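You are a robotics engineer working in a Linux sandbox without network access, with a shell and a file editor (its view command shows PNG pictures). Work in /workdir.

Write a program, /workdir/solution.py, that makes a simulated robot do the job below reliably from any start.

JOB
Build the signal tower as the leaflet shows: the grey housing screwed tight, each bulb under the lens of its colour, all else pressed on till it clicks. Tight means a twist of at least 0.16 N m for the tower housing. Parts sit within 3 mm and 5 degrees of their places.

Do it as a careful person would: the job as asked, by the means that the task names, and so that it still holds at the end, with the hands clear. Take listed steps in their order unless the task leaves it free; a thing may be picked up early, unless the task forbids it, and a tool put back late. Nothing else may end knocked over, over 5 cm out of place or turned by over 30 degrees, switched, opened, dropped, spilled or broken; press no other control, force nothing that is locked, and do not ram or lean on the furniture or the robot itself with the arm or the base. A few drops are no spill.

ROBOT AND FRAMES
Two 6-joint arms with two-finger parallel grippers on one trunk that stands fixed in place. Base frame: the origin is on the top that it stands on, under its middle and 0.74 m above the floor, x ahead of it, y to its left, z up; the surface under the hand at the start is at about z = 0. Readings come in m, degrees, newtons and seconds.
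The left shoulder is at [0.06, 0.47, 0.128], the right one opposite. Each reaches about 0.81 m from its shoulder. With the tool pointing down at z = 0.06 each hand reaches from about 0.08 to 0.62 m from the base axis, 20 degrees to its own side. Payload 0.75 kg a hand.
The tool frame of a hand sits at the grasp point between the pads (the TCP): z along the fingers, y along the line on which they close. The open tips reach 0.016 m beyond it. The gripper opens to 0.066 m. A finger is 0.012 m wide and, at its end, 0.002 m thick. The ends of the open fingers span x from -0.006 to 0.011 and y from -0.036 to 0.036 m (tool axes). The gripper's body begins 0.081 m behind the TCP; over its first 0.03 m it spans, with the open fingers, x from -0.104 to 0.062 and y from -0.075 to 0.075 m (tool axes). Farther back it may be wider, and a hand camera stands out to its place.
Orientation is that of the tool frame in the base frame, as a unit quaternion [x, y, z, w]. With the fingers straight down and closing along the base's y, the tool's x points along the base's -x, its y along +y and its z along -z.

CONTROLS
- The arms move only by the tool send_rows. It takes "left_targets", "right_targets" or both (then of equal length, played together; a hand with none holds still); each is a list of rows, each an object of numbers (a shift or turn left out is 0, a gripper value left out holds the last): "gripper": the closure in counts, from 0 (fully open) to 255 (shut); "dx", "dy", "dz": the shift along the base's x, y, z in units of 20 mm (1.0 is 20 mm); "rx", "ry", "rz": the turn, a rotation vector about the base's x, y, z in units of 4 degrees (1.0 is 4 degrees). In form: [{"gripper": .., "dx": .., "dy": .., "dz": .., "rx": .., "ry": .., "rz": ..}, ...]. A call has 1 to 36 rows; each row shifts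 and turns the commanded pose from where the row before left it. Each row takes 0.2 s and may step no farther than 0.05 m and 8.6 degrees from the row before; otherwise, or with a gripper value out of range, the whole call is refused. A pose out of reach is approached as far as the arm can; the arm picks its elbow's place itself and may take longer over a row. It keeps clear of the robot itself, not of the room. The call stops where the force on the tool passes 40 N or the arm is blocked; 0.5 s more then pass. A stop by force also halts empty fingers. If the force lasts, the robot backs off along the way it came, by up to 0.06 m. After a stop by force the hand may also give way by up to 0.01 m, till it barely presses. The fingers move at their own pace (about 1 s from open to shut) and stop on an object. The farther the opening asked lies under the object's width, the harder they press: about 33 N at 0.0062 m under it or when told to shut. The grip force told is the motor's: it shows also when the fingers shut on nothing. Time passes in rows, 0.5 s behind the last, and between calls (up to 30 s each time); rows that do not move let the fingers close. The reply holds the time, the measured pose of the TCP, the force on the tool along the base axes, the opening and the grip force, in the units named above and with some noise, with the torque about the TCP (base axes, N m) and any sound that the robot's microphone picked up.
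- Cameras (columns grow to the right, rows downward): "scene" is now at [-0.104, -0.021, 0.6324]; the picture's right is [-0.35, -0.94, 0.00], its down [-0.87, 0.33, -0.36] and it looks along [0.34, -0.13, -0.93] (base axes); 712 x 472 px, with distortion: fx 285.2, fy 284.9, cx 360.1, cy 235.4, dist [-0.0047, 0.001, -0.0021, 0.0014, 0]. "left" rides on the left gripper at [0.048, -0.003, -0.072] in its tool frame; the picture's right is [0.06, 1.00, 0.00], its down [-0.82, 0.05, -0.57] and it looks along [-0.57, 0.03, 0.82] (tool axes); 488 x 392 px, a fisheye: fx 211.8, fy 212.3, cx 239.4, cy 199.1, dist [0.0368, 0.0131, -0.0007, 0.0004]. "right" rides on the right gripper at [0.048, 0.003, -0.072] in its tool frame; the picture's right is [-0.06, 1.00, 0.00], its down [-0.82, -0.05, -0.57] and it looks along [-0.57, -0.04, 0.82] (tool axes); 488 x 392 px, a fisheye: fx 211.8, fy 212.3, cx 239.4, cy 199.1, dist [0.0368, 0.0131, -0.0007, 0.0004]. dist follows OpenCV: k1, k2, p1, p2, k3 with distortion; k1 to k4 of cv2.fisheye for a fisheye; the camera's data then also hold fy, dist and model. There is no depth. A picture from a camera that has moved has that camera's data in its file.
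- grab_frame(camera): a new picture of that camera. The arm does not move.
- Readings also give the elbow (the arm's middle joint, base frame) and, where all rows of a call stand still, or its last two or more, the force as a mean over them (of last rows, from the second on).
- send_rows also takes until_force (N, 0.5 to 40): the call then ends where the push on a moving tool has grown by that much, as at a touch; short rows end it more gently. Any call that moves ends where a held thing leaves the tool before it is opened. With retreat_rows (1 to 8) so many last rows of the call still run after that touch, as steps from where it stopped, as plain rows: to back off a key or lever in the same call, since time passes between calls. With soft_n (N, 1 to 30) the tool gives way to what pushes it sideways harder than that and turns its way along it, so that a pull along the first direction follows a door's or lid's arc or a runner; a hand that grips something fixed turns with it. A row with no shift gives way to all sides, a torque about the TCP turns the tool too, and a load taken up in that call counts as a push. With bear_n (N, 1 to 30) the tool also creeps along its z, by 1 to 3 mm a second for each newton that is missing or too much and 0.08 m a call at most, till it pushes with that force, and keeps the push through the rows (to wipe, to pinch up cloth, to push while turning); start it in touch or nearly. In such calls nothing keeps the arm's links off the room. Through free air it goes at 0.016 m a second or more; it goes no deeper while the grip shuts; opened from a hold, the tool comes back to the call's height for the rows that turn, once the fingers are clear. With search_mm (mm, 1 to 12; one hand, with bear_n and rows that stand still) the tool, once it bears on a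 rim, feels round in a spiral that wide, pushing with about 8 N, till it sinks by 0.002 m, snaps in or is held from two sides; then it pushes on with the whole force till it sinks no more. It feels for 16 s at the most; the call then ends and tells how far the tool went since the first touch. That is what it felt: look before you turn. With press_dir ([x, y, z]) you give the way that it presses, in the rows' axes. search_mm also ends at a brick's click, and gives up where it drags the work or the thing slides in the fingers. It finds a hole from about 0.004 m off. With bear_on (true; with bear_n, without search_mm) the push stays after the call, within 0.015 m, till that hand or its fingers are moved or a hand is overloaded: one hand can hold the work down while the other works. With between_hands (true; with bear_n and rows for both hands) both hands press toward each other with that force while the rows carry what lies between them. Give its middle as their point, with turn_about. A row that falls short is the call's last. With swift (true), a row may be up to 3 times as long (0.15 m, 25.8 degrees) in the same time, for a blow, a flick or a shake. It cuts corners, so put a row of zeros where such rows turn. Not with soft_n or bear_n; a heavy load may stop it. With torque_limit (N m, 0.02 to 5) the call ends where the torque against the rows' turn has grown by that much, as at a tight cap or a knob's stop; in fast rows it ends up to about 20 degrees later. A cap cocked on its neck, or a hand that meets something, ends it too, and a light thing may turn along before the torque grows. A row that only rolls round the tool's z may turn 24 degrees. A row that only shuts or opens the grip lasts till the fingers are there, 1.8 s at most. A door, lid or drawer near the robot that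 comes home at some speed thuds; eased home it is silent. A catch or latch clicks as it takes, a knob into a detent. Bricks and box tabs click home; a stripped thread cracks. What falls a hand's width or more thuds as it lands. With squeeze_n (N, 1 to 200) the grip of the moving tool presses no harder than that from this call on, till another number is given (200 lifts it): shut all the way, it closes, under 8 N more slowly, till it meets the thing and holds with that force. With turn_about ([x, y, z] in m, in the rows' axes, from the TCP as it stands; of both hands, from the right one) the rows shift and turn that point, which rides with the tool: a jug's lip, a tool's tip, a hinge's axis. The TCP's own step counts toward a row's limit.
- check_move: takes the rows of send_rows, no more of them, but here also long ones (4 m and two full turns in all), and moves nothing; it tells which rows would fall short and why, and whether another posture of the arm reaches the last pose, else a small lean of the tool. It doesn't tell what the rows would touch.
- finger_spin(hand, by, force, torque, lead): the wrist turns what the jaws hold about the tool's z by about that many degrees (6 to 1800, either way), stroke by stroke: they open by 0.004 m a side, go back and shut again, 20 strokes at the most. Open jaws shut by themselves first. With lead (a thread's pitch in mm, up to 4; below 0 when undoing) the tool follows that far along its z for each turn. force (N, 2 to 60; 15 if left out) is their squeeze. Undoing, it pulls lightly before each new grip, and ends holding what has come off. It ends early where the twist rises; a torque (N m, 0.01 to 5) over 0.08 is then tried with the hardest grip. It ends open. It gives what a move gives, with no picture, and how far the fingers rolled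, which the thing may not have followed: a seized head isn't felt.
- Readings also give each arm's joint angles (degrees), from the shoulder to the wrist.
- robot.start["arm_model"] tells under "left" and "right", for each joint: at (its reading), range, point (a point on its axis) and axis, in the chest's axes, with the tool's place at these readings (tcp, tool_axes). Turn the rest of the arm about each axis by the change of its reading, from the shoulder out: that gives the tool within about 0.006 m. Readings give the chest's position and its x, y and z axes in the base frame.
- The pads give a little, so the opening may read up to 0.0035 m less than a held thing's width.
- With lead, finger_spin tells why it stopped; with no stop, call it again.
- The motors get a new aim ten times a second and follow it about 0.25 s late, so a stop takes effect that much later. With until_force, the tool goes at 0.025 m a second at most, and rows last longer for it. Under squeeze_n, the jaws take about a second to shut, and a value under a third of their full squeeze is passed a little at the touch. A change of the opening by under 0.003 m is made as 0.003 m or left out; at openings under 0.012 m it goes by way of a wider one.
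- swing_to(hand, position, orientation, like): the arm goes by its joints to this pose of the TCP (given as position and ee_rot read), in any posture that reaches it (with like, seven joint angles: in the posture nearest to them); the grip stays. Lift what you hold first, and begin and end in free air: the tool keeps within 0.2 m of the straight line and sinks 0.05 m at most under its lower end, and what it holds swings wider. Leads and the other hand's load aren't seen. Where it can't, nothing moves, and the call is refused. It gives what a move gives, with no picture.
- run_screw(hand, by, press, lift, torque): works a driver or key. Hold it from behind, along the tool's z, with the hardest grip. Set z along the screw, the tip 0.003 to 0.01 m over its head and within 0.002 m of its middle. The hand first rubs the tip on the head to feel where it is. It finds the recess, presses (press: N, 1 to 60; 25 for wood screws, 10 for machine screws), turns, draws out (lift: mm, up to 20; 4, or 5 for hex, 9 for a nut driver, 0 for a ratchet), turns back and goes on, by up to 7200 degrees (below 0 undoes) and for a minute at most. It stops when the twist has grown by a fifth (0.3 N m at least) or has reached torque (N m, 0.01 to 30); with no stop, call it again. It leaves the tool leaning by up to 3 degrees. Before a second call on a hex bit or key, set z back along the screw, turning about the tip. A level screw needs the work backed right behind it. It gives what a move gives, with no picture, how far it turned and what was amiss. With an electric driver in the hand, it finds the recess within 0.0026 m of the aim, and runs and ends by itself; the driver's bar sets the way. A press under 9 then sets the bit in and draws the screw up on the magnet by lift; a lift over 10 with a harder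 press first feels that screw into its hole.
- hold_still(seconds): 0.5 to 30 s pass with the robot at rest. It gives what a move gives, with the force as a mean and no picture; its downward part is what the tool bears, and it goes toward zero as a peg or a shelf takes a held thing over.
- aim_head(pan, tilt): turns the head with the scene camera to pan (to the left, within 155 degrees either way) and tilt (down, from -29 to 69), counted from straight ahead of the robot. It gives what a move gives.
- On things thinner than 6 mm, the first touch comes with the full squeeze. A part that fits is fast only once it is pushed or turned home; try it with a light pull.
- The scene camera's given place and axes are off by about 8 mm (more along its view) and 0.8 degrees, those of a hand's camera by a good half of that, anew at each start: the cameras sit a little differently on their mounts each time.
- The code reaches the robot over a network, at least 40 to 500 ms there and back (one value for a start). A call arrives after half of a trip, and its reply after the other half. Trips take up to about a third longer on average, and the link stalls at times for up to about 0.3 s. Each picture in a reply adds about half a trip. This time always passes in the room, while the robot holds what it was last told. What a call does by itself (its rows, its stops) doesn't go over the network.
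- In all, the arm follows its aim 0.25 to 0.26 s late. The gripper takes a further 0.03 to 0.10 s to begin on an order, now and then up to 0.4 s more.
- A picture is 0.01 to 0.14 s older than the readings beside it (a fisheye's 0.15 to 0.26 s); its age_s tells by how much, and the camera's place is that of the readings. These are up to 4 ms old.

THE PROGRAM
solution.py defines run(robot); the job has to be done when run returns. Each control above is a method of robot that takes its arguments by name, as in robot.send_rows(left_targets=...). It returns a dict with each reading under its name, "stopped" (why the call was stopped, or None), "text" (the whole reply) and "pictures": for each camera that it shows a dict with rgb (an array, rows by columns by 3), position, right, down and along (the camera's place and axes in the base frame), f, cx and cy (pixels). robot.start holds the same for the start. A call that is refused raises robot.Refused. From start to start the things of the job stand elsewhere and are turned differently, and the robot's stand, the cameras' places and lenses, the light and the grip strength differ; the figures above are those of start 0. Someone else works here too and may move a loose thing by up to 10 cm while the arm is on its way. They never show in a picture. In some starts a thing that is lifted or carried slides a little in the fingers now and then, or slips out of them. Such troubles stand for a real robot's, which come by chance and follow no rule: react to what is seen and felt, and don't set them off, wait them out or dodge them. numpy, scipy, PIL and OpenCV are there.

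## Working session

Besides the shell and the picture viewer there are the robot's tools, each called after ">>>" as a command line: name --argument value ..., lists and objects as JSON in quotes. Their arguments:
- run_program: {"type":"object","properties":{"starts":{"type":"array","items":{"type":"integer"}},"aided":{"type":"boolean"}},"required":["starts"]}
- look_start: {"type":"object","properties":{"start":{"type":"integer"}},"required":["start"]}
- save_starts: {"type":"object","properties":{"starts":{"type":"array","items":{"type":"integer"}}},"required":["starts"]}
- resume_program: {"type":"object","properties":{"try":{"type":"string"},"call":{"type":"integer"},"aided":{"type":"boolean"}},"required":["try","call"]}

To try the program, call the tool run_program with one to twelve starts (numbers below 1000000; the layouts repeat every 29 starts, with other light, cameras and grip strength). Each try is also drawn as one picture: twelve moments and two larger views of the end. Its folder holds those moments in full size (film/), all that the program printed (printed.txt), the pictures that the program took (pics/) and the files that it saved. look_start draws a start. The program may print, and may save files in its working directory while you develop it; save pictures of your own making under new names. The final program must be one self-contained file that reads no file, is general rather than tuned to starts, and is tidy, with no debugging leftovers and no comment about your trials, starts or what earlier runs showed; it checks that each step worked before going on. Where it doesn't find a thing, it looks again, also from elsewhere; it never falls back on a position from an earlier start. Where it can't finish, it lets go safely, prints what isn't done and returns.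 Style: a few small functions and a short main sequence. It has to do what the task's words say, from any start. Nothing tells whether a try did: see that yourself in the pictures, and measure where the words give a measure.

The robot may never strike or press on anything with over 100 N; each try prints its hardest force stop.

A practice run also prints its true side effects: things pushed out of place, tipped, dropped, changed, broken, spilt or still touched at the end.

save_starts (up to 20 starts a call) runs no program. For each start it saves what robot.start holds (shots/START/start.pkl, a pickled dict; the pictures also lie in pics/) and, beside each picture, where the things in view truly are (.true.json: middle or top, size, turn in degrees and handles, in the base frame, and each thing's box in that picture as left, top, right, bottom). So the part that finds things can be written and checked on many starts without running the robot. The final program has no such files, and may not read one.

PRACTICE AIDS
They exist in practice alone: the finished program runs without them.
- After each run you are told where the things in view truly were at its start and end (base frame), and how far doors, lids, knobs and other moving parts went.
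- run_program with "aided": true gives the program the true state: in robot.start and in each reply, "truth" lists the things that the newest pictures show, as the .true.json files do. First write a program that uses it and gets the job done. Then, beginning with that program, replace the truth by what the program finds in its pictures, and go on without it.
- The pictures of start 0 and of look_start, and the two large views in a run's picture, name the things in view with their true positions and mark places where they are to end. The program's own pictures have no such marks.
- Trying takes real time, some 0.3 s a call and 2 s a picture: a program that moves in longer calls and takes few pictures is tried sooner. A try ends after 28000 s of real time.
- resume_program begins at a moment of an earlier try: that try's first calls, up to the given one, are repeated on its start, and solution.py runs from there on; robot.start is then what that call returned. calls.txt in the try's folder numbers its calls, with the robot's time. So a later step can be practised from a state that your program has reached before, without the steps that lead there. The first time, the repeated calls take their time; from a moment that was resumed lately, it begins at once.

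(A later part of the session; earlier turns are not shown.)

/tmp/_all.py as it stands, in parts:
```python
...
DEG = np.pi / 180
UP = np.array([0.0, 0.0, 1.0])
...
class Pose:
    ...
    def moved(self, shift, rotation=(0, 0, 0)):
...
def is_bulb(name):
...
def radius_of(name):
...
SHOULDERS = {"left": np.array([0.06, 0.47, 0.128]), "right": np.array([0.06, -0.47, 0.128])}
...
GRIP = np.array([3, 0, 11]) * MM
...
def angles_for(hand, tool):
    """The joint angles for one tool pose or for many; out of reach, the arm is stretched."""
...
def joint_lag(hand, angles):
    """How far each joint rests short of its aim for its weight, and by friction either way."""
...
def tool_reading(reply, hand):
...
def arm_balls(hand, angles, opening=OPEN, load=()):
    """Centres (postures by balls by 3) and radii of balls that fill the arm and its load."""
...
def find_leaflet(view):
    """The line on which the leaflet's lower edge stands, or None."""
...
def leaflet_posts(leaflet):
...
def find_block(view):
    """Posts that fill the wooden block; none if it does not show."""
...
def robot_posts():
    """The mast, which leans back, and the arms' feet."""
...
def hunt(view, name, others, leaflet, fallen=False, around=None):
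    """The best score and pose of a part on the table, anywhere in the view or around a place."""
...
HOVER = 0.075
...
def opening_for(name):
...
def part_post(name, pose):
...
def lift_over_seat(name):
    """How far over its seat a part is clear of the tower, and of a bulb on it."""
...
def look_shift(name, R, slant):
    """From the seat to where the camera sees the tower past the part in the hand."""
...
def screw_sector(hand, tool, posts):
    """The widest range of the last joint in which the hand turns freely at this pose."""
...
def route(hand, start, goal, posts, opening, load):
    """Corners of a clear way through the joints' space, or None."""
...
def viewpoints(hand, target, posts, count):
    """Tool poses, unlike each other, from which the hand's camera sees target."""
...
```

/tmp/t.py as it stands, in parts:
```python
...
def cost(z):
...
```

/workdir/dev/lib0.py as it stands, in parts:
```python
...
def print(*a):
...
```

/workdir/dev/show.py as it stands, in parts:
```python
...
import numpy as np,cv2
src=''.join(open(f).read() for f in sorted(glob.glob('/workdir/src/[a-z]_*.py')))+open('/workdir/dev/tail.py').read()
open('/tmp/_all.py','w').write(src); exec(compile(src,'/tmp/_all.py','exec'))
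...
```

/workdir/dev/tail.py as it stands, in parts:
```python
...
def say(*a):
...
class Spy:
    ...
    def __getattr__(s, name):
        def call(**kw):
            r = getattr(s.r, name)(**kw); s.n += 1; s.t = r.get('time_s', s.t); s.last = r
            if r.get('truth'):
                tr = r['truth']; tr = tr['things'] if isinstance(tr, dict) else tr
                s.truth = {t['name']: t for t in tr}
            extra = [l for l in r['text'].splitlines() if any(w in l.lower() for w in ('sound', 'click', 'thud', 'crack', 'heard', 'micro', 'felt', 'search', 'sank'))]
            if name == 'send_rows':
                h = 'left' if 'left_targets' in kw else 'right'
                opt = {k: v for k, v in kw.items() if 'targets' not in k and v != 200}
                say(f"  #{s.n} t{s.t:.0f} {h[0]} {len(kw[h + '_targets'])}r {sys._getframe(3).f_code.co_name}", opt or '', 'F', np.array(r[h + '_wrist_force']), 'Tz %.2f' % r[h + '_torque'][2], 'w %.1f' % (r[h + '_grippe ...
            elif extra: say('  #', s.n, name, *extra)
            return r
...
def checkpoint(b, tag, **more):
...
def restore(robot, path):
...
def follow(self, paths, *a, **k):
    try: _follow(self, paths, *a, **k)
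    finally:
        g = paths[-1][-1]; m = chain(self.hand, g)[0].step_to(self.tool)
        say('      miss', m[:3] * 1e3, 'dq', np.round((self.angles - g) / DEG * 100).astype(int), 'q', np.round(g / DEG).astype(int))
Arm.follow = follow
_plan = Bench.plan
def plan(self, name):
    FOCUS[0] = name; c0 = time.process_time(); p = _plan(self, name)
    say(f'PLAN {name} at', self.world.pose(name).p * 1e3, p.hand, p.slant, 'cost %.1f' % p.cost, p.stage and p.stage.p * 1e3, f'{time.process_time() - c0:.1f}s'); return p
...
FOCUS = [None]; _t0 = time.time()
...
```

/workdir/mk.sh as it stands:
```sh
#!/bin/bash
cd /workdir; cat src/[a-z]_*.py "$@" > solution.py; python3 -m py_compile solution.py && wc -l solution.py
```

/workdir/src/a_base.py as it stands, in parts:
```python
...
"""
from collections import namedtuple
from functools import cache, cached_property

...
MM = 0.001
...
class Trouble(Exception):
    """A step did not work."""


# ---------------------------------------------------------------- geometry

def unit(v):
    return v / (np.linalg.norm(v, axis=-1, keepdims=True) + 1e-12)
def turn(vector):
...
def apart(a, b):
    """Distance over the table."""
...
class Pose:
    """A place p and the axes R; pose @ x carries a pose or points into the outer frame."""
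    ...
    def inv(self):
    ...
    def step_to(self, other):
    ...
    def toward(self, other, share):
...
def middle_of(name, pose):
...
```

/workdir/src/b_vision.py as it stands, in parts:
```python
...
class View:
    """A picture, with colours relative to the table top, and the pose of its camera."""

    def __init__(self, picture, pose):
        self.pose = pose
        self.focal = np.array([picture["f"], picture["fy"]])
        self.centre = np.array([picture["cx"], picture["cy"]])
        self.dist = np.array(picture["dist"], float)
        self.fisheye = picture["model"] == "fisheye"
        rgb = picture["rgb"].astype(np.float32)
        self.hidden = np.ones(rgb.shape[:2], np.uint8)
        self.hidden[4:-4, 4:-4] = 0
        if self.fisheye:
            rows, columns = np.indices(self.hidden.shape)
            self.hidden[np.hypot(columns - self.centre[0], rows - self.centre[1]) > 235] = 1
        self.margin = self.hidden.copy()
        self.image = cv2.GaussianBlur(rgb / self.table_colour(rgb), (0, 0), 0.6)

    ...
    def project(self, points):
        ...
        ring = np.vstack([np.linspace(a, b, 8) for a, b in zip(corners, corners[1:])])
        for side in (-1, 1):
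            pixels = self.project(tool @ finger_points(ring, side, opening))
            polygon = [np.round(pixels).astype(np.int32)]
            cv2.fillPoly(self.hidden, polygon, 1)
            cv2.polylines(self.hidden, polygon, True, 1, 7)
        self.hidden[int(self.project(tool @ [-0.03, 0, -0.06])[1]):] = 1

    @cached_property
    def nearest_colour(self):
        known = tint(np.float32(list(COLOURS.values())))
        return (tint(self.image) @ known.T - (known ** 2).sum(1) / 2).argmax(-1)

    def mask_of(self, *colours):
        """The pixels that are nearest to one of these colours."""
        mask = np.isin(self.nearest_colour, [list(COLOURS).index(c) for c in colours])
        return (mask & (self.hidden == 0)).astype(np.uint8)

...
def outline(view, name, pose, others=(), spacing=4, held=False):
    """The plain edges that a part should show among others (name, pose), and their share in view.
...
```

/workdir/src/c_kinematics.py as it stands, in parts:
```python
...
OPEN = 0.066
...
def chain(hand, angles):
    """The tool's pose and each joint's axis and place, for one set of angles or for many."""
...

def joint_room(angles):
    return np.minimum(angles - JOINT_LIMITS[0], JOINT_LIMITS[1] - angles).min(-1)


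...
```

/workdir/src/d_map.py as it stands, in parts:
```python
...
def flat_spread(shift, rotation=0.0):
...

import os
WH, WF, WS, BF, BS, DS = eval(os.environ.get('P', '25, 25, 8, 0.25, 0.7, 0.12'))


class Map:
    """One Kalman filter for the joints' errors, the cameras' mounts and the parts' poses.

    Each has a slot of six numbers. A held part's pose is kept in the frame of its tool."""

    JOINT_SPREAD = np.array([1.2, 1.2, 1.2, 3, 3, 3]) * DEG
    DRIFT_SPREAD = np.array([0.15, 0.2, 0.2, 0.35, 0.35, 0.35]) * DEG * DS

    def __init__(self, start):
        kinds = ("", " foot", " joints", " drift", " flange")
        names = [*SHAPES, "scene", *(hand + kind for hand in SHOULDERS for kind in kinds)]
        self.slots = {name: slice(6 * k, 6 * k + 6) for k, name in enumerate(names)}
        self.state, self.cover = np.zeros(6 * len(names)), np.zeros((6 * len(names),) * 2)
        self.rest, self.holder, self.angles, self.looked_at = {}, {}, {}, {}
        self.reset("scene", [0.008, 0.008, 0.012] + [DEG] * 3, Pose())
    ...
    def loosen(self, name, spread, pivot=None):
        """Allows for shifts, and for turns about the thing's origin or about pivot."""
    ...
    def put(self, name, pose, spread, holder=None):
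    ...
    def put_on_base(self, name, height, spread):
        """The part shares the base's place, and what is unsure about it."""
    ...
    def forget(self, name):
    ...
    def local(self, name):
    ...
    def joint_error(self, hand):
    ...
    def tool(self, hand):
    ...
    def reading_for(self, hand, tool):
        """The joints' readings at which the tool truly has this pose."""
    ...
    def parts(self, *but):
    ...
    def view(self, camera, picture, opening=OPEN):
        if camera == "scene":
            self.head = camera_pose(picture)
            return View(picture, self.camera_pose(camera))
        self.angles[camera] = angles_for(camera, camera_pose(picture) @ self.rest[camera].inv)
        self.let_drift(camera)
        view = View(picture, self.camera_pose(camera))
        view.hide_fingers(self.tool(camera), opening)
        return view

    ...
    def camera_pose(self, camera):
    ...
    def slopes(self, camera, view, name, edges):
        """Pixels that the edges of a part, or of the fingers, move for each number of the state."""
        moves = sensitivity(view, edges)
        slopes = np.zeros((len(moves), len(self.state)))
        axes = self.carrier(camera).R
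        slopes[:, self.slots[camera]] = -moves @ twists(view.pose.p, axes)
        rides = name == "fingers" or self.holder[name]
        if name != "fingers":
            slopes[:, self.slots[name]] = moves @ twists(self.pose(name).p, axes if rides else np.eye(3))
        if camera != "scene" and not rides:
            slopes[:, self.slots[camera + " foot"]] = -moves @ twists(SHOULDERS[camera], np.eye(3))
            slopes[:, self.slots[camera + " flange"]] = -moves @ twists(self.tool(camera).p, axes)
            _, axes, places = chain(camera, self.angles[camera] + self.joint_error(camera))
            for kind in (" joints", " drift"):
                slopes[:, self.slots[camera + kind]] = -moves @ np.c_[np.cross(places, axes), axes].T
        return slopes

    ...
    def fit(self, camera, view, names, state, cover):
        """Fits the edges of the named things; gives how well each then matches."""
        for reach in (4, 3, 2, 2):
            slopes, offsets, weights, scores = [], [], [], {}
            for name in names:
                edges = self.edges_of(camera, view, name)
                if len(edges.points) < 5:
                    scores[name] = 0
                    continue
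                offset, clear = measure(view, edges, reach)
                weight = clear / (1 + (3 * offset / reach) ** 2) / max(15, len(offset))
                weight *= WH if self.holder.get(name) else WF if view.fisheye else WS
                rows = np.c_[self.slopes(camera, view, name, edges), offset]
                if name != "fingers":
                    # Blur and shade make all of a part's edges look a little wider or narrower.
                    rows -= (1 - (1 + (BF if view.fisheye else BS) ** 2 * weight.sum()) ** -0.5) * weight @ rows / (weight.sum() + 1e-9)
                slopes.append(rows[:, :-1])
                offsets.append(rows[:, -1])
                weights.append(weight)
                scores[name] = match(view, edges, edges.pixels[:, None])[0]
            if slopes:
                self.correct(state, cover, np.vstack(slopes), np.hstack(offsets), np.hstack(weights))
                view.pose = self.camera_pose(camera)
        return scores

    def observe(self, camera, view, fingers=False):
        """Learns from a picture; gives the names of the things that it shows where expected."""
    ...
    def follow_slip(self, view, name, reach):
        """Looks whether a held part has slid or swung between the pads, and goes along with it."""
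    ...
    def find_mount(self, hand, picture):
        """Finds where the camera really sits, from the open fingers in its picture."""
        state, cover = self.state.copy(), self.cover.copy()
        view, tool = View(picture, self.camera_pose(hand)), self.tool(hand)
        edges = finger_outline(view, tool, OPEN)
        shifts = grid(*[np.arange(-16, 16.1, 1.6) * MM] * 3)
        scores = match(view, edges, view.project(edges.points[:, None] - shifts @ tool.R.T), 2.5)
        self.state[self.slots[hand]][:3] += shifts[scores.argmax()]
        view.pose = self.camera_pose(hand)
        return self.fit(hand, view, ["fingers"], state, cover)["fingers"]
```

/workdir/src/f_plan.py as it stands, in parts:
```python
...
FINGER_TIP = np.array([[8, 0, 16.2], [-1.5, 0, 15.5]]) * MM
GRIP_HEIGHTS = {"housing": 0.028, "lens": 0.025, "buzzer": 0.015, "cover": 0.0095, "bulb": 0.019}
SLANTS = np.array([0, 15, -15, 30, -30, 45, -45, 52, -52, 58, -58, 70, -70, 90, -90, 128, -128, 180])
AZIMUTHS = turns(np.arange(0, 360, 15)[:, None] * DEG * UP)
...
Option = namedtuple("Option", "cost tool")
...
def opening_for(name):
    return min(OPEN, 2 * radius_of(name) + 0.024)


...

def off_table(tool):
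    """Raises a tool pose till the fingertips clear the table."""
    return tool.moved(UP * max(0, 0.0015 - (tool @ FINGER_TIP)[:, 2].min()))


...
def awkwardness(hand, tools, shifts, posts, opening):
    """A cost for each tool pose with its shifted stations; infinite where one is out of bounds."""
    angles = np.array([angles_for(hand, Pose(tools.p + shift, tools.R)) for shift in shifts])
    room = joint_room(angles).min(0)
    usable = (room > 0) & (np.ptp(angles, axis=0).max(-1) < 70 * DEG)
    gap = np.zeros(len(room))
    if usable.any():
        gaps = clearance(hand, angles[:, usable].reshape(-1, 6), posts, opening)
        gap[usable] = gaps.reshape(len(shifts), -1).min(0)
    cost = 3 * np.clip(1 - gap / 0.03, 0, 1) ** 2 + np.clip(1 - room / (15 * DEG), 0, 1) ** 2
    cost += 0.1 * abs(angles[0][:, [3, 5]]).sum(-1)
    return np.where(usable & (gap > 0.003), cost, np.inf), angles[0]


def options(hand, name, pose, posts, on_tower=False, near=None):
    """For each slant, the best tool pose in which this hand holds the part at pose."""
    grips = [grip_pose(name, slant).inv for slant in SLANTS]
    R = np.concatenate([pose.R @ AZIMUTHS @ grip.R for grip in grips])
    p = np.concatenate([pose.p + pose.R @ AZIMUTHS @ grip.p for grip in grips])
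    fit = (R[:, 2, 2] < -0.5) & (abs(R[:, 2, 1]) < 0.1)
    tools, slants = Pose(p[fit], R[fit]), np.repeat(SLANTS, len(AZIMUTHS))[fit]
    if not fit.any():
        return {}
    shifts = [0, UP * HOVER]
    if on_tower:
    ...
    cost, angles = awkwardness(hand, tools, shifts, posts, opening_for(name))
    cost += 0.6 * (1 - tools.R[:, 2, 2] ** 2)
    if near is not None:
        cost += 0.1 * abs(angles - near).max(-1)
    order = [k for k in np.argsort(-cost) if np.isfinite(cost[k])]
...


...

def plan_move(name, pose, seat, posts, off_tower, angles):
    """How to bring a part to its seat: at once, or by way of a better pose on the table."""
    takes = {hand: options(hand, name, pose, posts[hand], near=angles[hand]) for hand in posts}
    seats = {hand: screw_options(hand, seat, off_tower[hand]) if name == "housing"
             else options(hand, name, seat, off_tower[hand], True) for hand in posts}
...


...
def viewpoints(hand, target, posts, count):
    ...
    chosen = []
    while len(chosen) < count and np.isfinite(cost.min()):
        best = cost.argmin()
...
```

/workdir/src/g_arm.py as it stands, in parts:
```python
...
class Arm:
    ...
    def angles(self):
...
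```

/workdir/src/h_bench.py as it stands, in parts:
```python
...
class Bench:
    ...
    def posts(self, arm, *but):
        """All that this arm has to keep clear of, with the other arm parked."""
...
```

```bash
cd /workdir; python3 - <<'EOF'
import re
def sub(path, old, new, count=1):
    s=open(path).read(); assert old in s, (path, old); open(path,'w').write(s.replace(old,new,count))
# ---- map constants
sub('src/d_map.py', """import os
WH, WF, WS, BF, BS, DS = eval(os.environ.get('P', '25, 25, 8, 0.25, 0.7, 0.12'))


""", "")
sub('src/d_map.py', "DRIFT_SPREAD = np.array([0.15, 0.2, 0.2, 0.35, 0.35, 0.35]) * DEG * DS", "DRIFT_SPREAD = np.array([0.02, 0.025, 0.025, 0.04, 0.04, 0.04]) * DEG")
sub('src/d_map.py', """        for reach in (4, 3, 2, 2):
            slopes, offsets""", """        trust, bloom = (25, 0.25) if view.fisheye else (8, 0.7)
        for reach in (4, 3, 2, 2):
            slopes, offsets""")
sub('src/d_map.py', """                weight = clear / (1 + (3 * offset / reach) ** 2) / max(15, len(offset))
                weight *= WH if self.holder.get(name) else WF if view.fisheye else WS
""", """                weight = trust * clear / (1 + (3 * offset / reach) ** 2) / max(15, len(offset))
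""")
sub('src/d_map.py', """                    rows -= (1 - (1 + (BF if view.fisheye else BS) ** 2 * weight.sum()) ** -0.5) * weight @ rows / (weight.sum() + 1e-9)
""", """                    share = 1 - (1 + bloom ** 2 * weight.sum()) ** -0.5
                    rows -= share * weight @ rows / (weight.sum() + 1e-9)
""")
# ---- kinematics: jacobian
sub('src/c_kinematics.py', """def joint_room(angles):""", """def jacobian(hand, angles, pivot):
    \"\"\"The shift of pivot and the turn that each joint makes.\"\"\"
    _, axes, places = chain(hand, angles)
    return np.c_[np.cross(axes, pivot - places), axes].T


def joint_room(angles):""")
sub('src/d_map.py', """            _, axes, places = chain(camera, self.angles[camera] + self.joint_error(camera))
            for kind in (" joints", " drift"):
                slopes[:, self.slots[camera + kind]] = -moves @ np.c_[np.cross(places, axes), axes].T
""", """            by_joint = jacobian(camera, self.angles[camera] + self.joint_error(camera), np.zeros(3))
            for kind in (" joints", " drift"):
                slopes[:, self.slots[camera + kind]] = -moves @ by_joint
""")
# ---- planner
sub('src/f_plan.py', "70, -70, 90, -90, 128, -128, 180])", "70, -70, 90, -90, 110, -110,\n                   128, -128, 180])")
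sub('src/f_plan.py', "return min(OPEN, 2 * radius_of(name) + 0.024)", "return 0.03 if is_bulb(name) else OPEN")
sub('src/f_plan.py', """def off_table(tool):
    \"\"\"Raises a tool pose till the fingertips clear the table.\"\"\"
    return tool.moved(UP * max(0, 0.0015 - (tool @ FINGER_TIP)[:, 2].min()))
""", """def off_table(tool, opening):
    \"\"\"Raises a tool pose till the fingertips clear the table.\"\"\"
    lowest = (tool @ FINGER_TIP)[:, 2].min() - abs(tool.R[2, 1]) * opening / 2
    return tool.moved(UP * max(0, 0.0015 - lowest))
""")
sub('src/f_plan.py', """    cost = 3 * np.clip(1 - gap / 0.03, 0, 1) ** 2 + np.clip(1 - room / (15 * DEG), 0, 1) ** 2
    cost += 0.1 * abs(angles[0][:, [3, 5]]).sum(-1)
    return np.where(usable & (gap > 0.003), cost, np.inf), angles[0]
""", """    cost = 3 * np.maximum(1 - gap / 0.03, 0) ** 2 + 4 * np.maximum(1 - gap / 0.006, 0) ** 2
    cost += np.clip(1 - room / (15 * DEG), 0, 1) ** 2 + 0.1 * abs(angles[0][:, [3, 5]]).sum(-1)
    return np.where(usable & (gap > -0.002), cost, np.inf), angles[0]
""")
sub('src/f_plan.py', "(abs(R[:, 2, 1]) < 0.1)", "(abs(R[:, 2, 1]) < 0.3)")
sub('src/f_plan.py', "    cost += 0.6 * (1 - tools.R[:, 2, 2] ** 2)\n", "    cost += 0.6 * (1 - tools.R[:, 2, 2] ** 2) + 20 * tools.R[:, 2, 1] ** 2\n")
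sub('src/f_plan.py', """def plan_move(name, pose, seat, posts, off_tower, angles):
    \"\"\"How to bring a part to its seat: at once, or by way of a better pose on the table.\"\"\"
    takes = {hand: options(hand, name, pose, posts[hand], near=angles[hand]) for hand in posts}
""", """def plan_move(name, pose, seat, posts, off_tower, angles, failed=()):
    \"\"\"How to bring a part to its seat: at once, or by way of a better pose on the table.\"\"\"
    takes = {hand: options(hand, name, pose, posts[hand], near=angles[hand]) for hand in posts}
    for hand, slant in failed:
        if slant in takes[hand]:
            takes[hand][slant] = Option(takes[hand][slant].cost + 1, takes[hand][slant].tool)
""")
sub('src/f_plan.py', "    while len(chosen) < count and np.isfinite(cost.min()):", "    while len(chosen) < count and cost.min() < 5:")
EOF
python3 dev/t_plan.py "range(29)"
```

```text
0 [ 0.17 -0.05] r0 l-58 r30 l-52 l-15 l-58 r-15 l15 r-15 0s
1 [ 0.27 -0.  ] r0 l58 r0 l58 l-15 l52 r-15 l30 r15 0s
2 [0.12 0.1 ] l0 l90>l58 l0 r58 l-15 l110>l58 l-15 l15 r30 1s
3 [ 0.27 -0.  ] l0 l-70>l-58 r-15 l58 r-15 l-58 r-15 l-15 r15 0s
4 [0.22 0.05] l0 r-90>r-52 l0 l58 l0 l45 l-15 l15 r15 1s
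5 [0.17 0.1 ] r-15>l0 l58 l0 l58 l-15 l-52 l-15 l0 l-30 0s
6 [0.22 0.15] l0 l70>l58 r30 l58 l15 l58 l-15 l0 l0 0s
7 [0.27 0.  ] r0 l-90>r-58 r0 l-58 l15 l110>l-52 r-15 l-15 r15 1s
8 [ 0.07 -0.05] **housing FAIL** l58 r15 r110>r-52 l30 l58 r0 l15 r15 1s
9 [ 0.22 -0.05] r0 r58(4) r0 r58 l-15 l110>l-52 r-15 r0 r-15 1s
10 [ 0.27 -0.  ] r-15>r0 r58 r-15 r58 l-15 r-90>r58 l-15 l-15 r15 1s
11 [0.22 0.05] l0 l-70>r58 r-15 l-110>r58 l0 l90>l58 l15 l0 r15 1s
12 [0.17 0.05] r0 l90>l58 r-15 l-58(5) l0 l-58 l0 l30 r15 1s
13 [0.22 0.15] l0 l58 r30 l58 l-15 l58 l-15 l0 r-45 0s
14 [0.17 0.1 ] l0 l58 r15 l-45(5) l0 l-52 l0 l15 r30 1s
15 [0.12 0.05] l0 l-128>r-52 r0 l-58 r-15 l-110>r58 l-15 l0 r15 1s
16 [0.17 0.  ] l0 l-110>l-58 r-15 l58 r0 l-110>r58 r-15 l15 l-15 1s
17 [0.22 0.05] r0 r-90>l52 r-15 l-52 l0 l-58 l0 l0 r15 0s
18 [0.22 0.15] l0 l58 r30 l128>r-52 l15 l-110>r-52 l-15 l0 l0 1s
19 [0.27 0.1 ] l0 l-52 r-30 l-52 l0 l-110>r-52 l-30 l15 r30 1s
20 [ 0.17 -0.1 ] r0 l-52 r-15 l90>l-52 l15 r110>l52 r-15 r-15 r15 1s
21 [0.17 0.01] r0 l-58 r0 l-58 l0 l-52 r-15 l-15 r-15 0s
22 [0.17 0.15] l0 l58 l-30 l58 l15 l90>l58 l-15 l0 l0 1s
23 [0.27 0.1 ] l0 l-90>r-52 l15 l-58 l0 l58 r30 l0 r30 0s
24 [0.27 0.1 ] r0>l0 l-52 r15 l-90>r-52 l-15 l58 l0 l0 l-15 0s
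25 [0.17 0.1 ] r0>l0 l58 l0 l58(3) l0 l58 l0 l0 r30 1s
26 [0.12 0.1 ] r15>r0 l-58 r-30 l58(4) l0 l-58 l-15 l15 r30 1s
27 [0.12 0.05] r0 l-45 r0 l58 l0 r58 l0 l15 r15 0s
28 [0.27 0.1 ] r0>l0 l58 r30 l110>r-52 l30 l90>l58 l0 l-15 r30 1s
```

```bash
cd /workdir; cat > src/g_arm.py <<'EOF'


# ---------------------------------------------------------------- moving an arm

ROW_KEYS = ("dx", "dy", "dz", "rx", "ry", "rz")
ROW_UNITS = np.array([0.02] * 3 + [4 * DEG] * 3)
STIFFNESS = np.array([60, 150, 120, 20, 35, 10])

# How unsure are each joint's sag and friction, and the command that a stop leaves behind.
LAG_SPREAD = np.repeat([0.25 * DEG, 0.2 * DEG, 0], 6)
STOP_SPREAD = np.r_[np.zeros(12), [0.004] * 3, [1.2 * DEG] * 3]


def rows_for(step, most=8.4 * DEG):
    count = int(max(np.linalg.norm(step[:3]) / 0.048, np.linalg.norm(step[3:]) / most)) + 1
    return [dict(zip(ROW_KEYS, (step / count / ROW_UNITS).tolist())) for _ in range(count)]


def paced(hand, path, stride):
    """Joint angles along a fine path, a row apart, closer together at both ends."""
    tools = chain(hand, path)[0]
    turned = Rotation.from_matrix(tools.R[1:] @ np.swapaxes(tools.R[:-1], 1, 2)).magnitude()
    rows = np.maximum(np.linalg.norm(np.diff(tools.p, axis=0), axis=1) / stride, turned / (7.8 * DEG))
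    rows = np.r_[0, np.cumsum(rows + 1e-9)]
    marks = [rows[-1]]
    if rows[-1] > 1.2:
        marks = [*np.linspace(0.5, rows[-1] - 0.6, int(rows[-1] - 1.1) + 2), rows[-1] - 0.15, rows[-1]]
    elif rows[-1] > 0.15:
        marks = [0.75 * rows[-1], rows[-1]]
    return np.array([np.interp(marks, rows, joint) for joint in path.T]).T


class Arm:
    """Drives one arm to true poses, making up for the map's joint errors, its sag and friction."""

    def __init__(self, robot, world, hand):
        self.robot, self.world, self.hand, self.reply = robot, world, hand, robot.start
        self.trim, self.doubt = np.zeros((2, 6)), np.diag(LAG_SPREAD ** 2)
        self.heard = ""
        self.resync()

    def reading(self, name):
        return np.array(self.reply[f"{self.hand}_{name}"])

    @property
    def tool(self):
        return self.world.tool(self.hand)

    @property
    def angles(self):
        return angles_for(self.hand, self.tool)

    @property
    def opening(self):
        return float(self.reading("gripper_width"))

    def holds(self, name):
        return abs(self.opening - 2 * radius_of(name)) < 0.005

    def resync(self):
        angles = self.world.angles[self.hand]
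        self.command = chain(self.hand, angles + joint_lag(self.hand, angles)[0])[0]
        self.doubt += np.diag(STOP_SPREAD ** 2)

    def send(self, rows, **options):
        """Plays rows; gives why they were stopped, if they were."""
        for first in range(0, len(rows), 36):
            self.reply = self.robot.send_rows(**{self.hand + "_targets": rows[first:first + 36]}, **options)
            self.world.angles[self.hand] = angles_for(self.hand, tool_reading(self.reply, self.hand))
            self.heard += "".join(line for line in self.reply["text"].splitlines() if "heard" in line)
            if self.reply["stopped"]:
                self.resync()
                return self.reply["stopped"]
        return None

    def rows_to(self, aims):
        """Rows that carry the command through the given joint aims."""
        rows = []
        for aim in aims:
            pose = chain(self.hand, self.world.reading_for(self.hand, chain(self.hand, aim)[0]))[0]
            rows += rows_for(self.command.step_to(pose))
            self.command = pose
        return rows

    def aim(self, angles, way=0):
        """The aim that brings the joints to these angles, each moving that way (-1 to 1)."""
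        sag, friction = joint_lag(self.hand, angles) + self.trim
        return angles + sag + way * friction

    def learn_lag(self, travel, way, short):
        """A Kalman filter puts what a move fell short down to sag, friction and a lost command."""
        kept = np.exp(-0.02 - np.linalg.norm(travel))
        fading = np.where(LAG_SPREAD > 0, kept, 1)
        self.doubt = np.outer(fading, fading) * self.doubt + np.diag((1 - fading ** 2) * LAG_SPREAD ** 2)
        moved = abs(way) == 1
        slopes = np.c_[np.eye(6), np.diag(way), np.linalg.inv(jacobian(self.hand, self.angles, self.tool.p))][moved]
        noise = np.eye(moved.sum()) * ((0.05 + 0.2 * (1 - kept)) * DEG) ** 2
        gain = self.doubt @ slopes.T @ np.linalg.inv(slopes @ self.doubt @ slopes.T + noise)
        change = (gain @ short[moved]).reshape(3, 6)
        self.doubt -= gain @ slopes @ self.doubt
        self.trim = np.clip(self.trim + change[:2], -0.8 * DEG, 0.8 * DEG)
        self.command = self.command.moved(*-change[2].reshape(2, 3))

    def line_to(self, tool):
        poses = [self.tool.toward(tool, share) for share in np.linspace(0, 1, 12)]
        return angles_for(self.hand, Pose([pose.p for pose in poses], [pose.R for pose in poses]))

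    def aims_along(self, paths, stride):
        steps = np.vstack([self.angles, *(paced(self.hand, path, stride) for path in paths)])
        ways = np.clip(np.diff(steps, axis=0) / (0.01 * DEG), -1, 1)
        return [self.aim(angles, way) for angles, way in zip(steps[1:], ways)], ways[-1]

    def follow(self, paths, opening=None, stride=0.034):
        """Moves along paths in free air and leaves the joints at ease."""
        start, goal = self.angles, paths[-1][-1]
        aims, way = self.aims_along(paths, stride)
        rows = self.rows_to([*aims, aims[-1], self.aim(goal)])
        if opening is not None:
            rows[0]["gripper"] = 255 * (1 - opening / OPEN)
        stopped = self.send(rows)
        short = goal - self.angles
        if stopped or abs(short).max() > 6 * DEG:
            raise Trouble(stopped or f"the {self.hand} arm fell short")
        if abs(self.reading("wrist_force")[2]) < 7:
            self.learn_lag(goal - start, way, short)

    def move(self, tool, opening=None):
        self.follow([self.line_to(tool)], opening, 0.02)

    def settle(self, tool, within):
        for _ in range(4):
            miss = self.tool.step_to(tool)
            if np.linalg.norm(miss[:3]) < within and np.linalg.norm(miss[3:]) < 1.2 * DEG:
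                return
            self.move(tool)

    def rise(self, height, opening=None):
        self.move(self.tool.moved(UP * height), opening)

    def grip(self, opening, squeeze=200):
        self.send([{"gripper": 255 * (1 - opening / OPEN)}], squeeze_n=squeeze)

    def roll(self, angle, first_rows=(), **options):
        """Turns the hand about its own axis."""
        step = np.r_[0, 0, 0, self.command.axis * angle]
        self.command = self.command.moved(0, step[3:])
        return self.send([*first_rows, *rows_for(step, 23 * DEG)], **options)

    def feel_to(self, tool):
        """Creeps toward a pose; the soft joints give way to what stops the hand."""
        self.send(self.rows_to(self.aims_along([self.line_to(tool)], 0.004)[0]))

    def press(self, force):
        """Bears straight down, by aiming each joint as far as it yields to that force."""
        torques = -force * jacobian(self.hand, self.angles, self.tool.p)[2]
        now, goal = angles_for(self.hand, self.command), self.aim(self.angles) + torques / STIFFNESS
        now += self.angles - self.world.angles[self.hand]
        self.send(self.rows_to(np.linspace(now, goal, 5)[1:]))

    def seek_hole(self):
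        """Lets the robot feel round for the hole; a stop at a touch then tells where it aims."""
        self.relax()
        if not self.send([{}] * 3, bear_n=25, search_mm=5, press_dir=[0, 0, -1]):
            self.send([{"dz": -0.1}] * 8, until_force=1)

    def relax(self):
        self.press(0)
EOF
cat > src/h_bench.py <<'EOF'


# ---------------------------------------------------------------- the robot at its bench

# The height of each part's foot in the finished tower, in the order of the leaflet.
SEATS = {"housing": 0.022, "green bulb": 0.06, "green lens": 0.062, "yellow bulb": 0.1,
         "yellow lens": 0.102, "red bulb": 0.14, "red lens": 0.142, "buzzer": 0.182, "cover": 0.208}
SEARCH_ORDER = ["green lens", "yellow lens", "red lens", "housing", "buzzer", "cover", "base",
                "green bulb", "yellow bulb", "red bulb"]
SEARCH_SPOTS = [(0.08, 0.17), (0.3, 0.1), (0.3, 0.3), (0.35, 0.5)]
PARK = np.array([0, -25, 110, 0, 95, 0]) * DEG


class Bench:
    """The two arms, the cameras, and what they have found out about the table."""

    def __init__(self, robot):
        self.robot, self.world = robot, Map(robot.start)
        self.arms = {hand: Arm(robot, self.world, hand) for hand in SHOULDERS}
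        self.tower, self.block, self.pan = ["base"], [], None
        self.view = self.world.view("scene", robot.start["pictures"]["scene"])
        self.leaflet = find_leaflet(self.view)

    def other(self, arm):
        return next(other for other in self.arms.values() if other is not arm)

    def held_by(self, arm):
        return [name for name, holder in self.world.holder.items() if holder == arm.hand]

    def posts(self, arm, *but):
        """All that this arm has to keep clear of, with the other arm parked."""
        posts = robot_posts() + self.block + (leaflet_posts(self.leaflet) if self.leaflet else [])
        posts += [part_post(name, pose) for name, pose in self.world.parts(*but, *self.held_by(arm))]
        centres, radii = arm_balls(self.other(arm).hand, PARK)
        return np.array(posts + [[x, y, r, z - r, z + r] for (x, y, z), r in zip(centres[0], radii)])

    def go(self, arm, goal, opening=None):
        load = [[*middle_of(name, self.world.local(name)), 1.1 * radius_of(name) + 0.005]
                for name in self.held_by(arm)]
        corners = route(arm.hand, arm.angles, goal, self.posts(arm), max(arm.opening, opening or 0), load)
        if corners is None:
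            raise Trouble(f"there is no clear way for the {arm.hand} arm")
        arm.follow([np.linspace(a, b, 40) for a, b in zip(corners, corners[1:])], opening)

    def park(self, *arms):
        for arm in arms:
            if abs(arm.angles - PARK).max() > 8 * DEG:
                self.go(arm, PARK)

    def travel(self, arm, tool, opening=None):
        self.park(self.other(arm))
        self.go(arm, angles_for(arm.hand, tool), opening)

    def look(self, arm=None):
        """Takes a picture with a hand's or the head's camera; gives how well each part matches."""
        camera = arm.hand if arm else "scene"
        picture = self.robot.grab_frame(camera=camera)["pictures"][camera]
        self.view = self.world.view(camera, picture, arm.opening if arm else OPEN)
        for name in self.held_by(arm) if arm else []:
            self.slip = self.world.follow_slip(self.view, name, 8)
        return self.world.observe(camera, self.view, bool(arm) and arm.opening > OPEN - 0.0005)

    def look_from_head(self, pan=0):
        if pan != self.pan:
            self.robot.aim_head(pan=pan, tilt=65)
        self.pan = pan
        return self.look()

    def looks_from_hand(self, arm, target, count):
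        """Looks at a place from several sides, one after the other."""
        for tool in viewpoints(arm.hand, target, self.posts(arm), count):
            self.travel(arm, tool, OPEN)
            yield self.look(arm)

    def pick_out(self, names, fallen=False, around=None):
        """Hunts for parts in the newest picture and puts them on the map; gives those not found."""
        missing = []
        for name in names:
            score, pose = hunt(self.view, name, self.world.parts(name), self.leaflet, fallen, around)
            if score > 0.6:
                turnable = name == "base" or abs(pose.axis[2]) < 0.7
                self.world.put(name, pose, flat_spread(0.03, 0.3 * turnable))
            else:
                missing.append(name)
        if len(missing) < len(names):
            self.world.observe(self.view.camera, self.view)
        return missing

    def find_with_head(self, names, fallen=False):
        self.park(*self.arms.values())
        for pan in (0, 50, -50):
            if names:
                self.look_from_head(pan)
                names = self.pick_out(names, fallen)
            if pan == 0 and not self.block:
                self.leaflet, self.block = find_leaflet(self.view) or self.leaflet, find_block(self.view)
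        return names

    def find_with_hands(self, names, fallen=False):
        for arm in self.arms.values():
            for x, y in SEARCH_SPOTS:
                spot = np.array([x, np.copysign(y, SHOULDERS[arm.hand][1]), 0.05])
                for _ in self.looks_from_hand(arm, spot, 1) if names else ():
                    names = self.pick_out(names, fallen)
        if names:
            raise Trouble(f"the {names[0]} is nowhere to be seen")

    def survey(self):
        """Finds all parts and calibrates both arms on them."""
        for hand in self.arms:
            self.world.find_mount(hand, self.robot.start["pictures"][hand])
        missing = self.find_with_head(SEARCH_ORDER)
        self.find_with_hands([name for name in missing if name == "base"])
        missing = [name for name in missing if name != "base"]
        for arm in self.arms.values():
            places = np.array([pose.p for _, pose in self.world.parts()])
            own = places[np.argsort(apart(places.T, SHOULDERS[arm.hand]))[:5]]
            for target in (own.mean(0), self.world.pose("base").p):
                for _ in self.looks_from_hand(arm, target, 2):
                    missing = self.pick_out(missing)
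        self.find_with_hands(missing)

    def notice_moves(self):
        """Loose parts that the head's camera should show but doesn't have been moved."""
        seen = self.look_from_head()
        for name, pose in self.world.parts(*self.tower, *seen):
            if outline(self.view, name, pose, self.world.parts(name))[1] > 0.7:
                self.pick_out([name], around=pose.p)

    def seat(self, name):
        return Pose([*self.world.pose("base").p[:2], SEATS[name]])

    def plan(self, name, failed):
        arms = self.arms.items()
        plan = plan_move(name, self.world.pose(name), self.seat(name),
                         {hand: self.posts(arm, name) for hand, arm in arms},
                         {hand: self.posts(arm, name, *self.tower) for hand, arm in arms},
                         {hand: arm.angles for hand, arm in arms}, failed)
        if plan.hand is None:
            raise Trouble(f"no hand can get at the {name}")
        return plan
EOF
cat > src/i_job.py <<'EOF'


# ---------------------------------------------------------------- handling the parts

GRASP_SPREAD = [0.7 * MM, 0.3 * MM, 0.7 * MM, 0.7 * DEG, 1.5 * DEG, 0.7 * DEG]
ENGAGEMENT, ON_RIM = 0.0075, 0.0037
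THREAD, PITCH = 0.007, 0.00175
SNUG, TIGHT = 0.25, 0.45


def spot(bench, arm, name, spread):
    """Looks at a loose part, which has to be about where it was."""
    world = bench.world
    world.loosen(name, flat_spread(spread, 30 * spread * (abs(world.pose(name).axis[2]) < 0.7)))
    if bench.look(arm).get(name, 0) < 0.65:
        if bench.pick_out([name], fallen=True):
            world.forget(name)
        raise Moved(f"the {name} is not where it was")


def between_pads(held):
    """Closing jaws centre a part and square it to their faces."""
    axis = unit(held.axis * [1, 0, 1])
    return Pose(held.p * [1, 0, 1], turn(np.cross(held.axis, axis)) @ held.R)


def check_hold(bench, arm, name):
    """Sees how the part sits in the fingers now."""
    if not arm.holds(name) or bench.look(arm).get(name, 0) < 0.5:
        raise Trouble(f"the {name} is not in the fingers as it should be")


def fetch(bench, name, plan):
    arm, world = bench.arms[plan.hand], bench.world
    grasp = world.pose(name).inv @ plan.take
    bench.travel(arm, plan.take.moved(UP * HOVER), opening_for(name))
    for height, spread, within in ((0.028, 0.005, 0.003), (0, 0.001, 0.001)):
        spot(bench, arm, name, spread)
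        take = off_table(world.pose(name) @ grasp, arm.opening)
        if apart(arm.tool.p, take.p) > 0.015:
            raise Moved(f"the {name} is not where it was")
        arm.settle(take.moved(UP * height), within)
    spot(bench, arm, name, 0.0003)
    held = between_pads(arm.tool.inv @ world.pose(name))
    arm.grip(0)
    world.put(name, held, np.zeros(6), arm.hand)
    world.loosen(name, GRASP_SPREAD, GRIP)
    arm.rise(HOVER)
    check_hold(bench, arm, name)


def tool_for(bench, name, place, like):
    """The tool pose, turned about like another, that puts the held part at place."""
    held = bench.world.local(name)
    axis = like.R @ held.axis
    R = turn(unit(np.cross(axis, place.axis)) * np.arccos(min(1, axis @ place.axis))) @ like.R
    return Pose(place.p - R @ held.p, R)


def set_down(bench, arm, name, place, like):
    """Puts the held part on the table."""
    bench.travel(arm, like.moved(UP * HOVER))
    for height, within in ((0.012, 0.003), (0.001, 0.0015)):
        bench.look(arm)
        arm.settle(off_table(tool_for(bench, name, place, like), opening_for(name)).moved(UP * height), within)
    arm.grip(opening_for(name))
    bench.world.put(name, place, flat_spread(0.003, 0.1 * is_bulb(name)))
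    arm.rise(HOVER)
    spot(bench, arm, name, 0.003)


def line_up(bench, name, plan, from_afar=True):
    """Brings the held part to just over its seat; gives the tool's pose with the part seated."""
    def over_seat(shift):
        return tool_for(bench, name, bench.seat(name), plan.leave).moved(shift)

    arm = bench.arms[plan.hand]
    if from_afar:
        aside = look_shift(name, plan.leave.R, plan.slant)
        bench.travel(arm, over_seat(aside + UP * 0.03))
        arm.move(over_seat(aside))
        check_hold(bench, arm, name)
        arm.move(over_seat(UP * lift_over_seat(name)))
    arm.settle(over_seat(UP * (ENGAGEMENT + 0.006)), 0.002)
    check_hold(bench, arm, name)
    arm.settle(over_seat(UP * (ENGAGEMENT + 0.002)), 0.0007)
    return over_seat(0)


def press_home(bench, name, plan):
    """Presses the held part on till it snaps in."""
    arm = bench.arms[plan.hand]
    for attempt in range(2):
        seated = line_up(bench, name, plan, from_afar=attempt == 0)
        arm.heard = ""
        arm.feel_to(seated)
        if "snap" not in arm.heard and arm.tool.p[2] - seated.p[2] > ON_RIM:
            arm.seek_hole()
        for force in (15, 25, 35):
            if "snap" not in arm.heard:
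                arm.press(force)
        arm.relax()
        if "snap" in arm.heard:
            return
        arm.rise(0.012)
    raise Trouble(f"the {name} does not snap in")


def twist_of(arm):
    return arm.reading("torque")[2]


def tighten(arm):
    """Turns on in small steps with the full grip; gives whether the housing came tight."""
    arm.grip(0)
    for _ in range(10):
        arm.roll(4 * DEG)
        if twist_of(arm) > TIGHT:
            return True
    return False


def regrip(arm, seated, roll, height):
    """Opens the hand and turns it back to a roll of the last joint, at a height over the seat."""
    arm.roll(roll - arm.angles[5], [{"gripper": 0}])
    goal = angles_for(arm.hand, seated.moved(UP * height))
    arm.move(chain(arm.hand, np.r_[goal[:5], roll])[0])


def screw_on(bench, name, plan):
    """Runs the housing down its thread, stroke by stroke, and tightens it."""
    arm = bench.arms[plan.hand]
    seated = line_up(bench, name, plan)
    first, last = (end[5] for end in screw_sector(arm.hand, seated, bench.posts(arm, *bench.tower)))
    arm.feel_to(seated.moved(UP * (THREAD - 0.0025)))
    turns_made, tight = 0, False
    while not tight and turns_made < 1.5 * THREAD / PITCH:
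        before = arm.angles[5]
        arm.grip(0, 14)
        snug = arm.roll(last - before, torque_limit=SNUG) or twist_of(arm) > SNUG
        turns_made += (arm.angles[5] - before) / (2 * np.pi)
        height = max(0, THREAD - PITCH * (turns_made + (last - first) / (2 * np.pi)))
        regrip(arm, seated, max(first, arm.angles[5] - 45 * DEG) if snug else first, height)
        tight = snug and tighten(arm)
    if tight and turns_made > 0.5 * THREAD / PITCH:
        return
    for _ in range(int((turns_made + 0.5) * 2 * np.pi / (last - first)) + 1):
        regrip(arm, seated, last, THREAD / 2)
        arm.grip(0)
        arm.roll(first - last)
    raise Trouble("the housing does not take the thread")


def sits_on_tower(bench, arm, name):
    """Looks whether the part is on top of the tower, from elsewhere too if need be."""
    bench.world.put_on_base(name, SEATS[name], [0.001, 0.001, 0.003, DEG, DEG, 0])
    for seen in itertools.chain([bench.look(arm)], bench.looks_from_hand(arm, bench.seat(name).p, 2)):
        if seen.get(name, 0) > 0.55:
            return True
    bench.world.forget(name)
    return False


def leave_on_tower(bench, arm, name):
    arm.grip(opening_for(name))
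    bench.world.forget(name)
    arm.rise(0.06)
    if not sits_on_tower(bench, arm, name) or bench.world.pose(name).p[2] > SEATS[name] + 0.003:
        raise Trouble(f"the {name} does not sit in its place")
    bench.tower.append(name)


def free_hand(bench, name, plan, origin):
    """After a mishap: backs off, and puts a part that is still held back where it came from."""
    arm = bench.arms[plan.hand]
    lost = bench.held_by(arm) and not arm.holds(name)
    over_tower = apart(arm.tool.p, bench.seat(name).p) < 0.03
    if lost:
        bench.world.forget(name)
    if arm.tool.p[2] < SEATS[name] * over_tower + 0.1:
        arm.rise(0.06, OPEN if lost else None)
    if bench.held_by(arm):
        set_down(bench, arm, name, origin, plan.take)
    elif lost and over_tower:
        sits_on_tower(bench, arm, name)


def add_part(bench, name):
    """Gets one part onto the tower, starting over after each mishap."""
    failed, unfinished = [], None
    for _ in range(12):
        try:
            if unfinished:
                free_hand(bench, name, *unfinished)
            unfinished = None
            if name not in bench.world.holder:
                bench.find_with_hands(bench.find_with_head([name], fallen=True), fallen=True)
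            bench.notice_moves()
            plan = bench.plan(name, failed)
            arm, unfinished = bench.arms[plan.hand], (plan, bench.world.pose(name))
            fetch(bench, name, plan)
            if plan.stage:
                set_down(bench, arm, name, plan.stage, plan.leave)
                unfinished = None
            else:
                (screw_on if name == "housing" else press_home)(bench, name, plan)
                return leave_on_tower(bench, arm, name)
        except Trouble as trouble:
            print(f"{name}: {trouble}; starting over")
            if unfinished and not isinstance(trouble, Moved):
                failed.append((plan.hand, plan.slant))
    raise Trouble(f"the {name} could not be fitted")


def clear_hands(bench):
    for arm in bench.arms.values():
        with suppress(Trouble):
            bench.park(arm)


def run(robot):
    bench = Bench(robot)
    try:
        bench.survey()
        for name in SEATS:
            add_part(bench, name)
        print("The signal tower is built.")
    except (Trouble, robot.Refused) as trouble:
        print(f"Stopped: {trouble}. Not fitted: {', '.join(n for n in SEATS if n not in bench.tower)}.")
    clear_hands(bench)
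EOF
python3 - <<'EOF'
def sub(path, old, new, count=1):
    s=open(path).read(); assert old in s, (path, old); open(path,'w').write(s.replace(old,new,count))
sub('src/a_base.py','from collections import namedtuple\n','import itertools\nfrom collections import namedtuple\nfrom contextlib import suppress\n')
sub('src/a_base.py','''    """A step did not work."""
''','''    """A step did not work."""


class Moved(Trouble):
    """A part is not where it was last seen."""
''')
sub('src/b_vision.py','''    def __init__(self, picture, pose):
        self.pose = pose
''','''    def __init__(self, camera, picture, pose):
        self.camera, self.pose = camera, pose
''')
sub('src/b_vision.py','''    @cached_property
    def nearest_colour''','''    def hide_balls(self, centres, radii):
        sizes = 1.2 * radii * self.focal[0] / np.linalg.norm(centres - self.pose.p, axis=1)
        for pixel, size in zip(self.project(centres).clip(-9999, 9999), sizes):
            cv2.circle(self.hidden, pixel.astype(int).tolist(), int(size), 1, -1)

    @cached_property
    def nearest_colour''')
sub('src/d_map.py','''            return View(picture, self.camera_pose(camera))
''','''            view = View(camera, picture, self.camera_pose(camera))
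            for hand, angles in self.angles.items():
                centres, radii = arm_balls(hand, angles)
                view.hide_balls(centres[0], radii)
            return view
''')
sub('src/d_map.py','''        view = View(picture, self.camera_pose(camera))
        view.hide_fingers''','''        view = View(camera, picture, self.camera_pose(camera))
        view.hide_fingers''')
sub('src/d_map.py','view, tool = View(picture, self.camera_pose(hand)), self.tool(hand)','view, tool = View(hand, picture, self.camera_pose(hand)), self.tool(hand)')
EOF
cat dev/t_survey.py
```

```text
import sys; sys.path.insert(0,'dev'); from load import *; from mont import mont
import numpy as np,time
g=load(); globals().update(g)
ORDER=["green lens","yellow lens","red lens","housing","buzzer","cover","base","green bulb","yellow bulb","red bulb"]
def tname(n): return 'tower '+n if n in('housing','buzzer','cover') else n
for s in eval(sys.argv[1]):
    st=pickle.load(open(f'shots/{s}/start.pkl','rb')); m=Map(st); t0=time.time(); v=m.view('scene',st['pictures']['scene'])
    T={t['name']:t for t in json.load(open(f'shots/{s}/pics/000_scene.true.json'))['things']}
    L=find_leaflet(v); B=find_block(v); out=[]
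    tl=T.get('signal tower leaflet')
    if L and tl:
        d=np.array(tl['centre'][:2])-L.middle; out.append('L %d %d %d w%d'%(1000*d@L.back,1000*d@L.along,np.degrees(bearing(L.back))-90-tl['yaw'],L.half_width*1000))
    if B and 'bulb block' in T: out.append('B %d'%(1000*apart(B[2],T['bulb block']['centre'])))
    found=[]
    for n in ORDER:
        sc,p=hunt(v,n,found,L)
        if sc>0.5: found.append((n,p))
        if n=='base': out.append('base %.2f %s %d'%(sc,np.round(p.p[:2],2),np.degrees(bearing(p.R[:,0]))))
        elif tname(n) in T:
            e=1000*apart(middle_of(n,p),T[tname(n)]['centre']) if p else 999
            out.append('%s%.2f/%d'%('' if e<34 and sc>0.75 else '!'+n+' ',sc,e))
        else: out.append('(%.2f)'%sc)
    print(s,'|'.join(out),'%.1fs'%(time.time()-t0))
```

```bash
cd /workdir; python3 - <<'EOF'
s=open('dev/tail.py').read()
s=s.replace("""def plan(self, name):
    FOCUS[0] = name; c0 = time.process_time(); p = _plan(self, name)""","""def plan(self, name, failed):
    FOCUS[0] = name; c0 = time.process_time(); p = _plan(self, name, failed)""")
s=s.replace("""            extra = [l for l in r['text'].splitlines() if any(w in l.lower() for w in ('sound', 'click', 'thud', 'crack', 'heard', 'micro', 'felt', 'search', 'sank'))]""",
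"""            extra = [l[:90] for l in r['text'].splitlines() if any(w in l.lower() for w in ('sound', 'click', 'thud', 'crack', 'heard', 'micro', 'felt', 'search', 'first touch'))]""")
s=s.replace("r['stopped'] or '', *extra)","(r['stopped'] or '')[:110], *extra)")
s=s.replace("{sys._getframe(3).f_code.co_name}\"","{sys._getframe(3).f_code.co_name}<{sys._getframe(5).f_code.co_name}\"")
s=s.replace("""'q', np.round(g / DEG).astype(int))""","""'q', np.round(g / DEG).astype(int), 'sync', SYNC.pop() if SYNC else '')""")
s+='''
SYNC = []
_learn = Arm.learn_lag
def learn_lag(self, *a):
    c = self.command; _learn(self, *a); d = c.step_to(self.command)
    if np.linalg.norm(d[:3]) > 0.0007 or np.linalg.norm(d[3:]) > 0.3 * DEG: SYNC.append(np.r_[d[:3] * 1e3, d[3:] / DEG])
Arm.learn_lag = learn_lag
SEATED = [None]
_line_up = line_up
def line_up(bench, name, plan, **k):
    st = SEATED[0] = _line_up(bench, name, plan, **k); checkpoint(bench, name + ' over', plan=plan, st=st); return st
def _at(f):
    def g(self, *a, **k):
        r = f(self, *a, **k); d = SEATED[0].step_to(self.tool); say('      at', d[:3] * 1e3, d[3:] / DEG, f.__name__, a if f.__name__ == 'press' else ''); return r
    return g
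Arm.press, Arm.feel_to, Arm.seek_hole = _at(Arm.press), _at(Arm.feel_to), _at(Arm.seek_hole)
_add = add_part
def add_part(bench, name):
    checkpoint(bench, name); _add(bench, name)
_print = print
def print(*a, **k):
    _print(*a, **k)
    if not k: say('PRINT', *a)
_run = run
def resume(robot, path, name):
    b, more = restore(Spy(robot), path); names = list(SEATS)
    try:
        for n in names[names.index(name):]: add_part(b, n)
    except Trouble as e: print('Stopped', e)
    clear_hands(b)
def run(robot):
    try: _run(Spy(robot))
    except Exception: say(traceback.format_exc()); raise
    say('END real %.0f' % (time.time() - _t0))
'''
open('dev/tail.py','w').write(s)
EOF
cat > dev/x3.py <<'EOF'
_screw = screw_on
def screw_on(bench, name, plan):
    _screw(bench, name, plan); arm = bench.arms[plan.hand]
    arm.roll(-2.0 * DEG)
    base = angles_for(arm.hand, arm.command); log = []
    for j, d in enumerate([2.5, 2, 2.5, 4, 4]):
        for sgn in (1, -1, 0):
            q = base.copy(); q[j] += sgn * d * DEG; pose = chain(arm.hand, q)[0]
            rows = rows_for(arm.command.step_to(pose)); arm.command = pose; arm.send(rows + [{}] * 2)
            qq = bench.world.angles[arm.hand]; J = jacobian(arm.hand, qq, chain(arm.hand, qq)[0].p)
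            tau = -J.T @ np.r_[arm.reading('wrist_force'), arm.reading('torque')]
            say('   STIFF', j, sgn, np.round((q - qq) / DEG * 100).astype(int), np.round(tau * 100).astype(int))
EOF
./mk.sh dev/tail.py dev/x3.py; python3 dev/t_survey.py "range(4)"
```

```text
1782 solution.py
0 L 74 6 -1 w210|B 15|1.00/9|1.00/13|0.89/9|0.99/10|1.00/18|1.00/19|base 1.00 [ 0.18 -0.05] 0|0.98/20|1.00/23|1.00/16 2.9s
1 L 73 166 0 w368|B 12|0.95/11|0.91/6|0.98/11|1.00/13|0.97/15|1.00/9|base 1.00 [0.28 0.01] 0|0.96/14|1.00/14|0.97/13 2.4s
2 L 73 -7 0 w210|B 11|0.92/16|0.98/10|0.99/11|0.99/13|1.00/18|1.00/15|base 1.00 [0.13 0.1 ] 0|0.91/16|0.99/14|1.00/16 3.6s
3 L 91 45 -1 w271|B 7|0.89/16|0.98/14|0.98/14|1.00/10|1.00/9|1.00/16|base 0.98 [0.28 0.01] 0|0.96/12|1.00/12|0.99/8 2.4s
```

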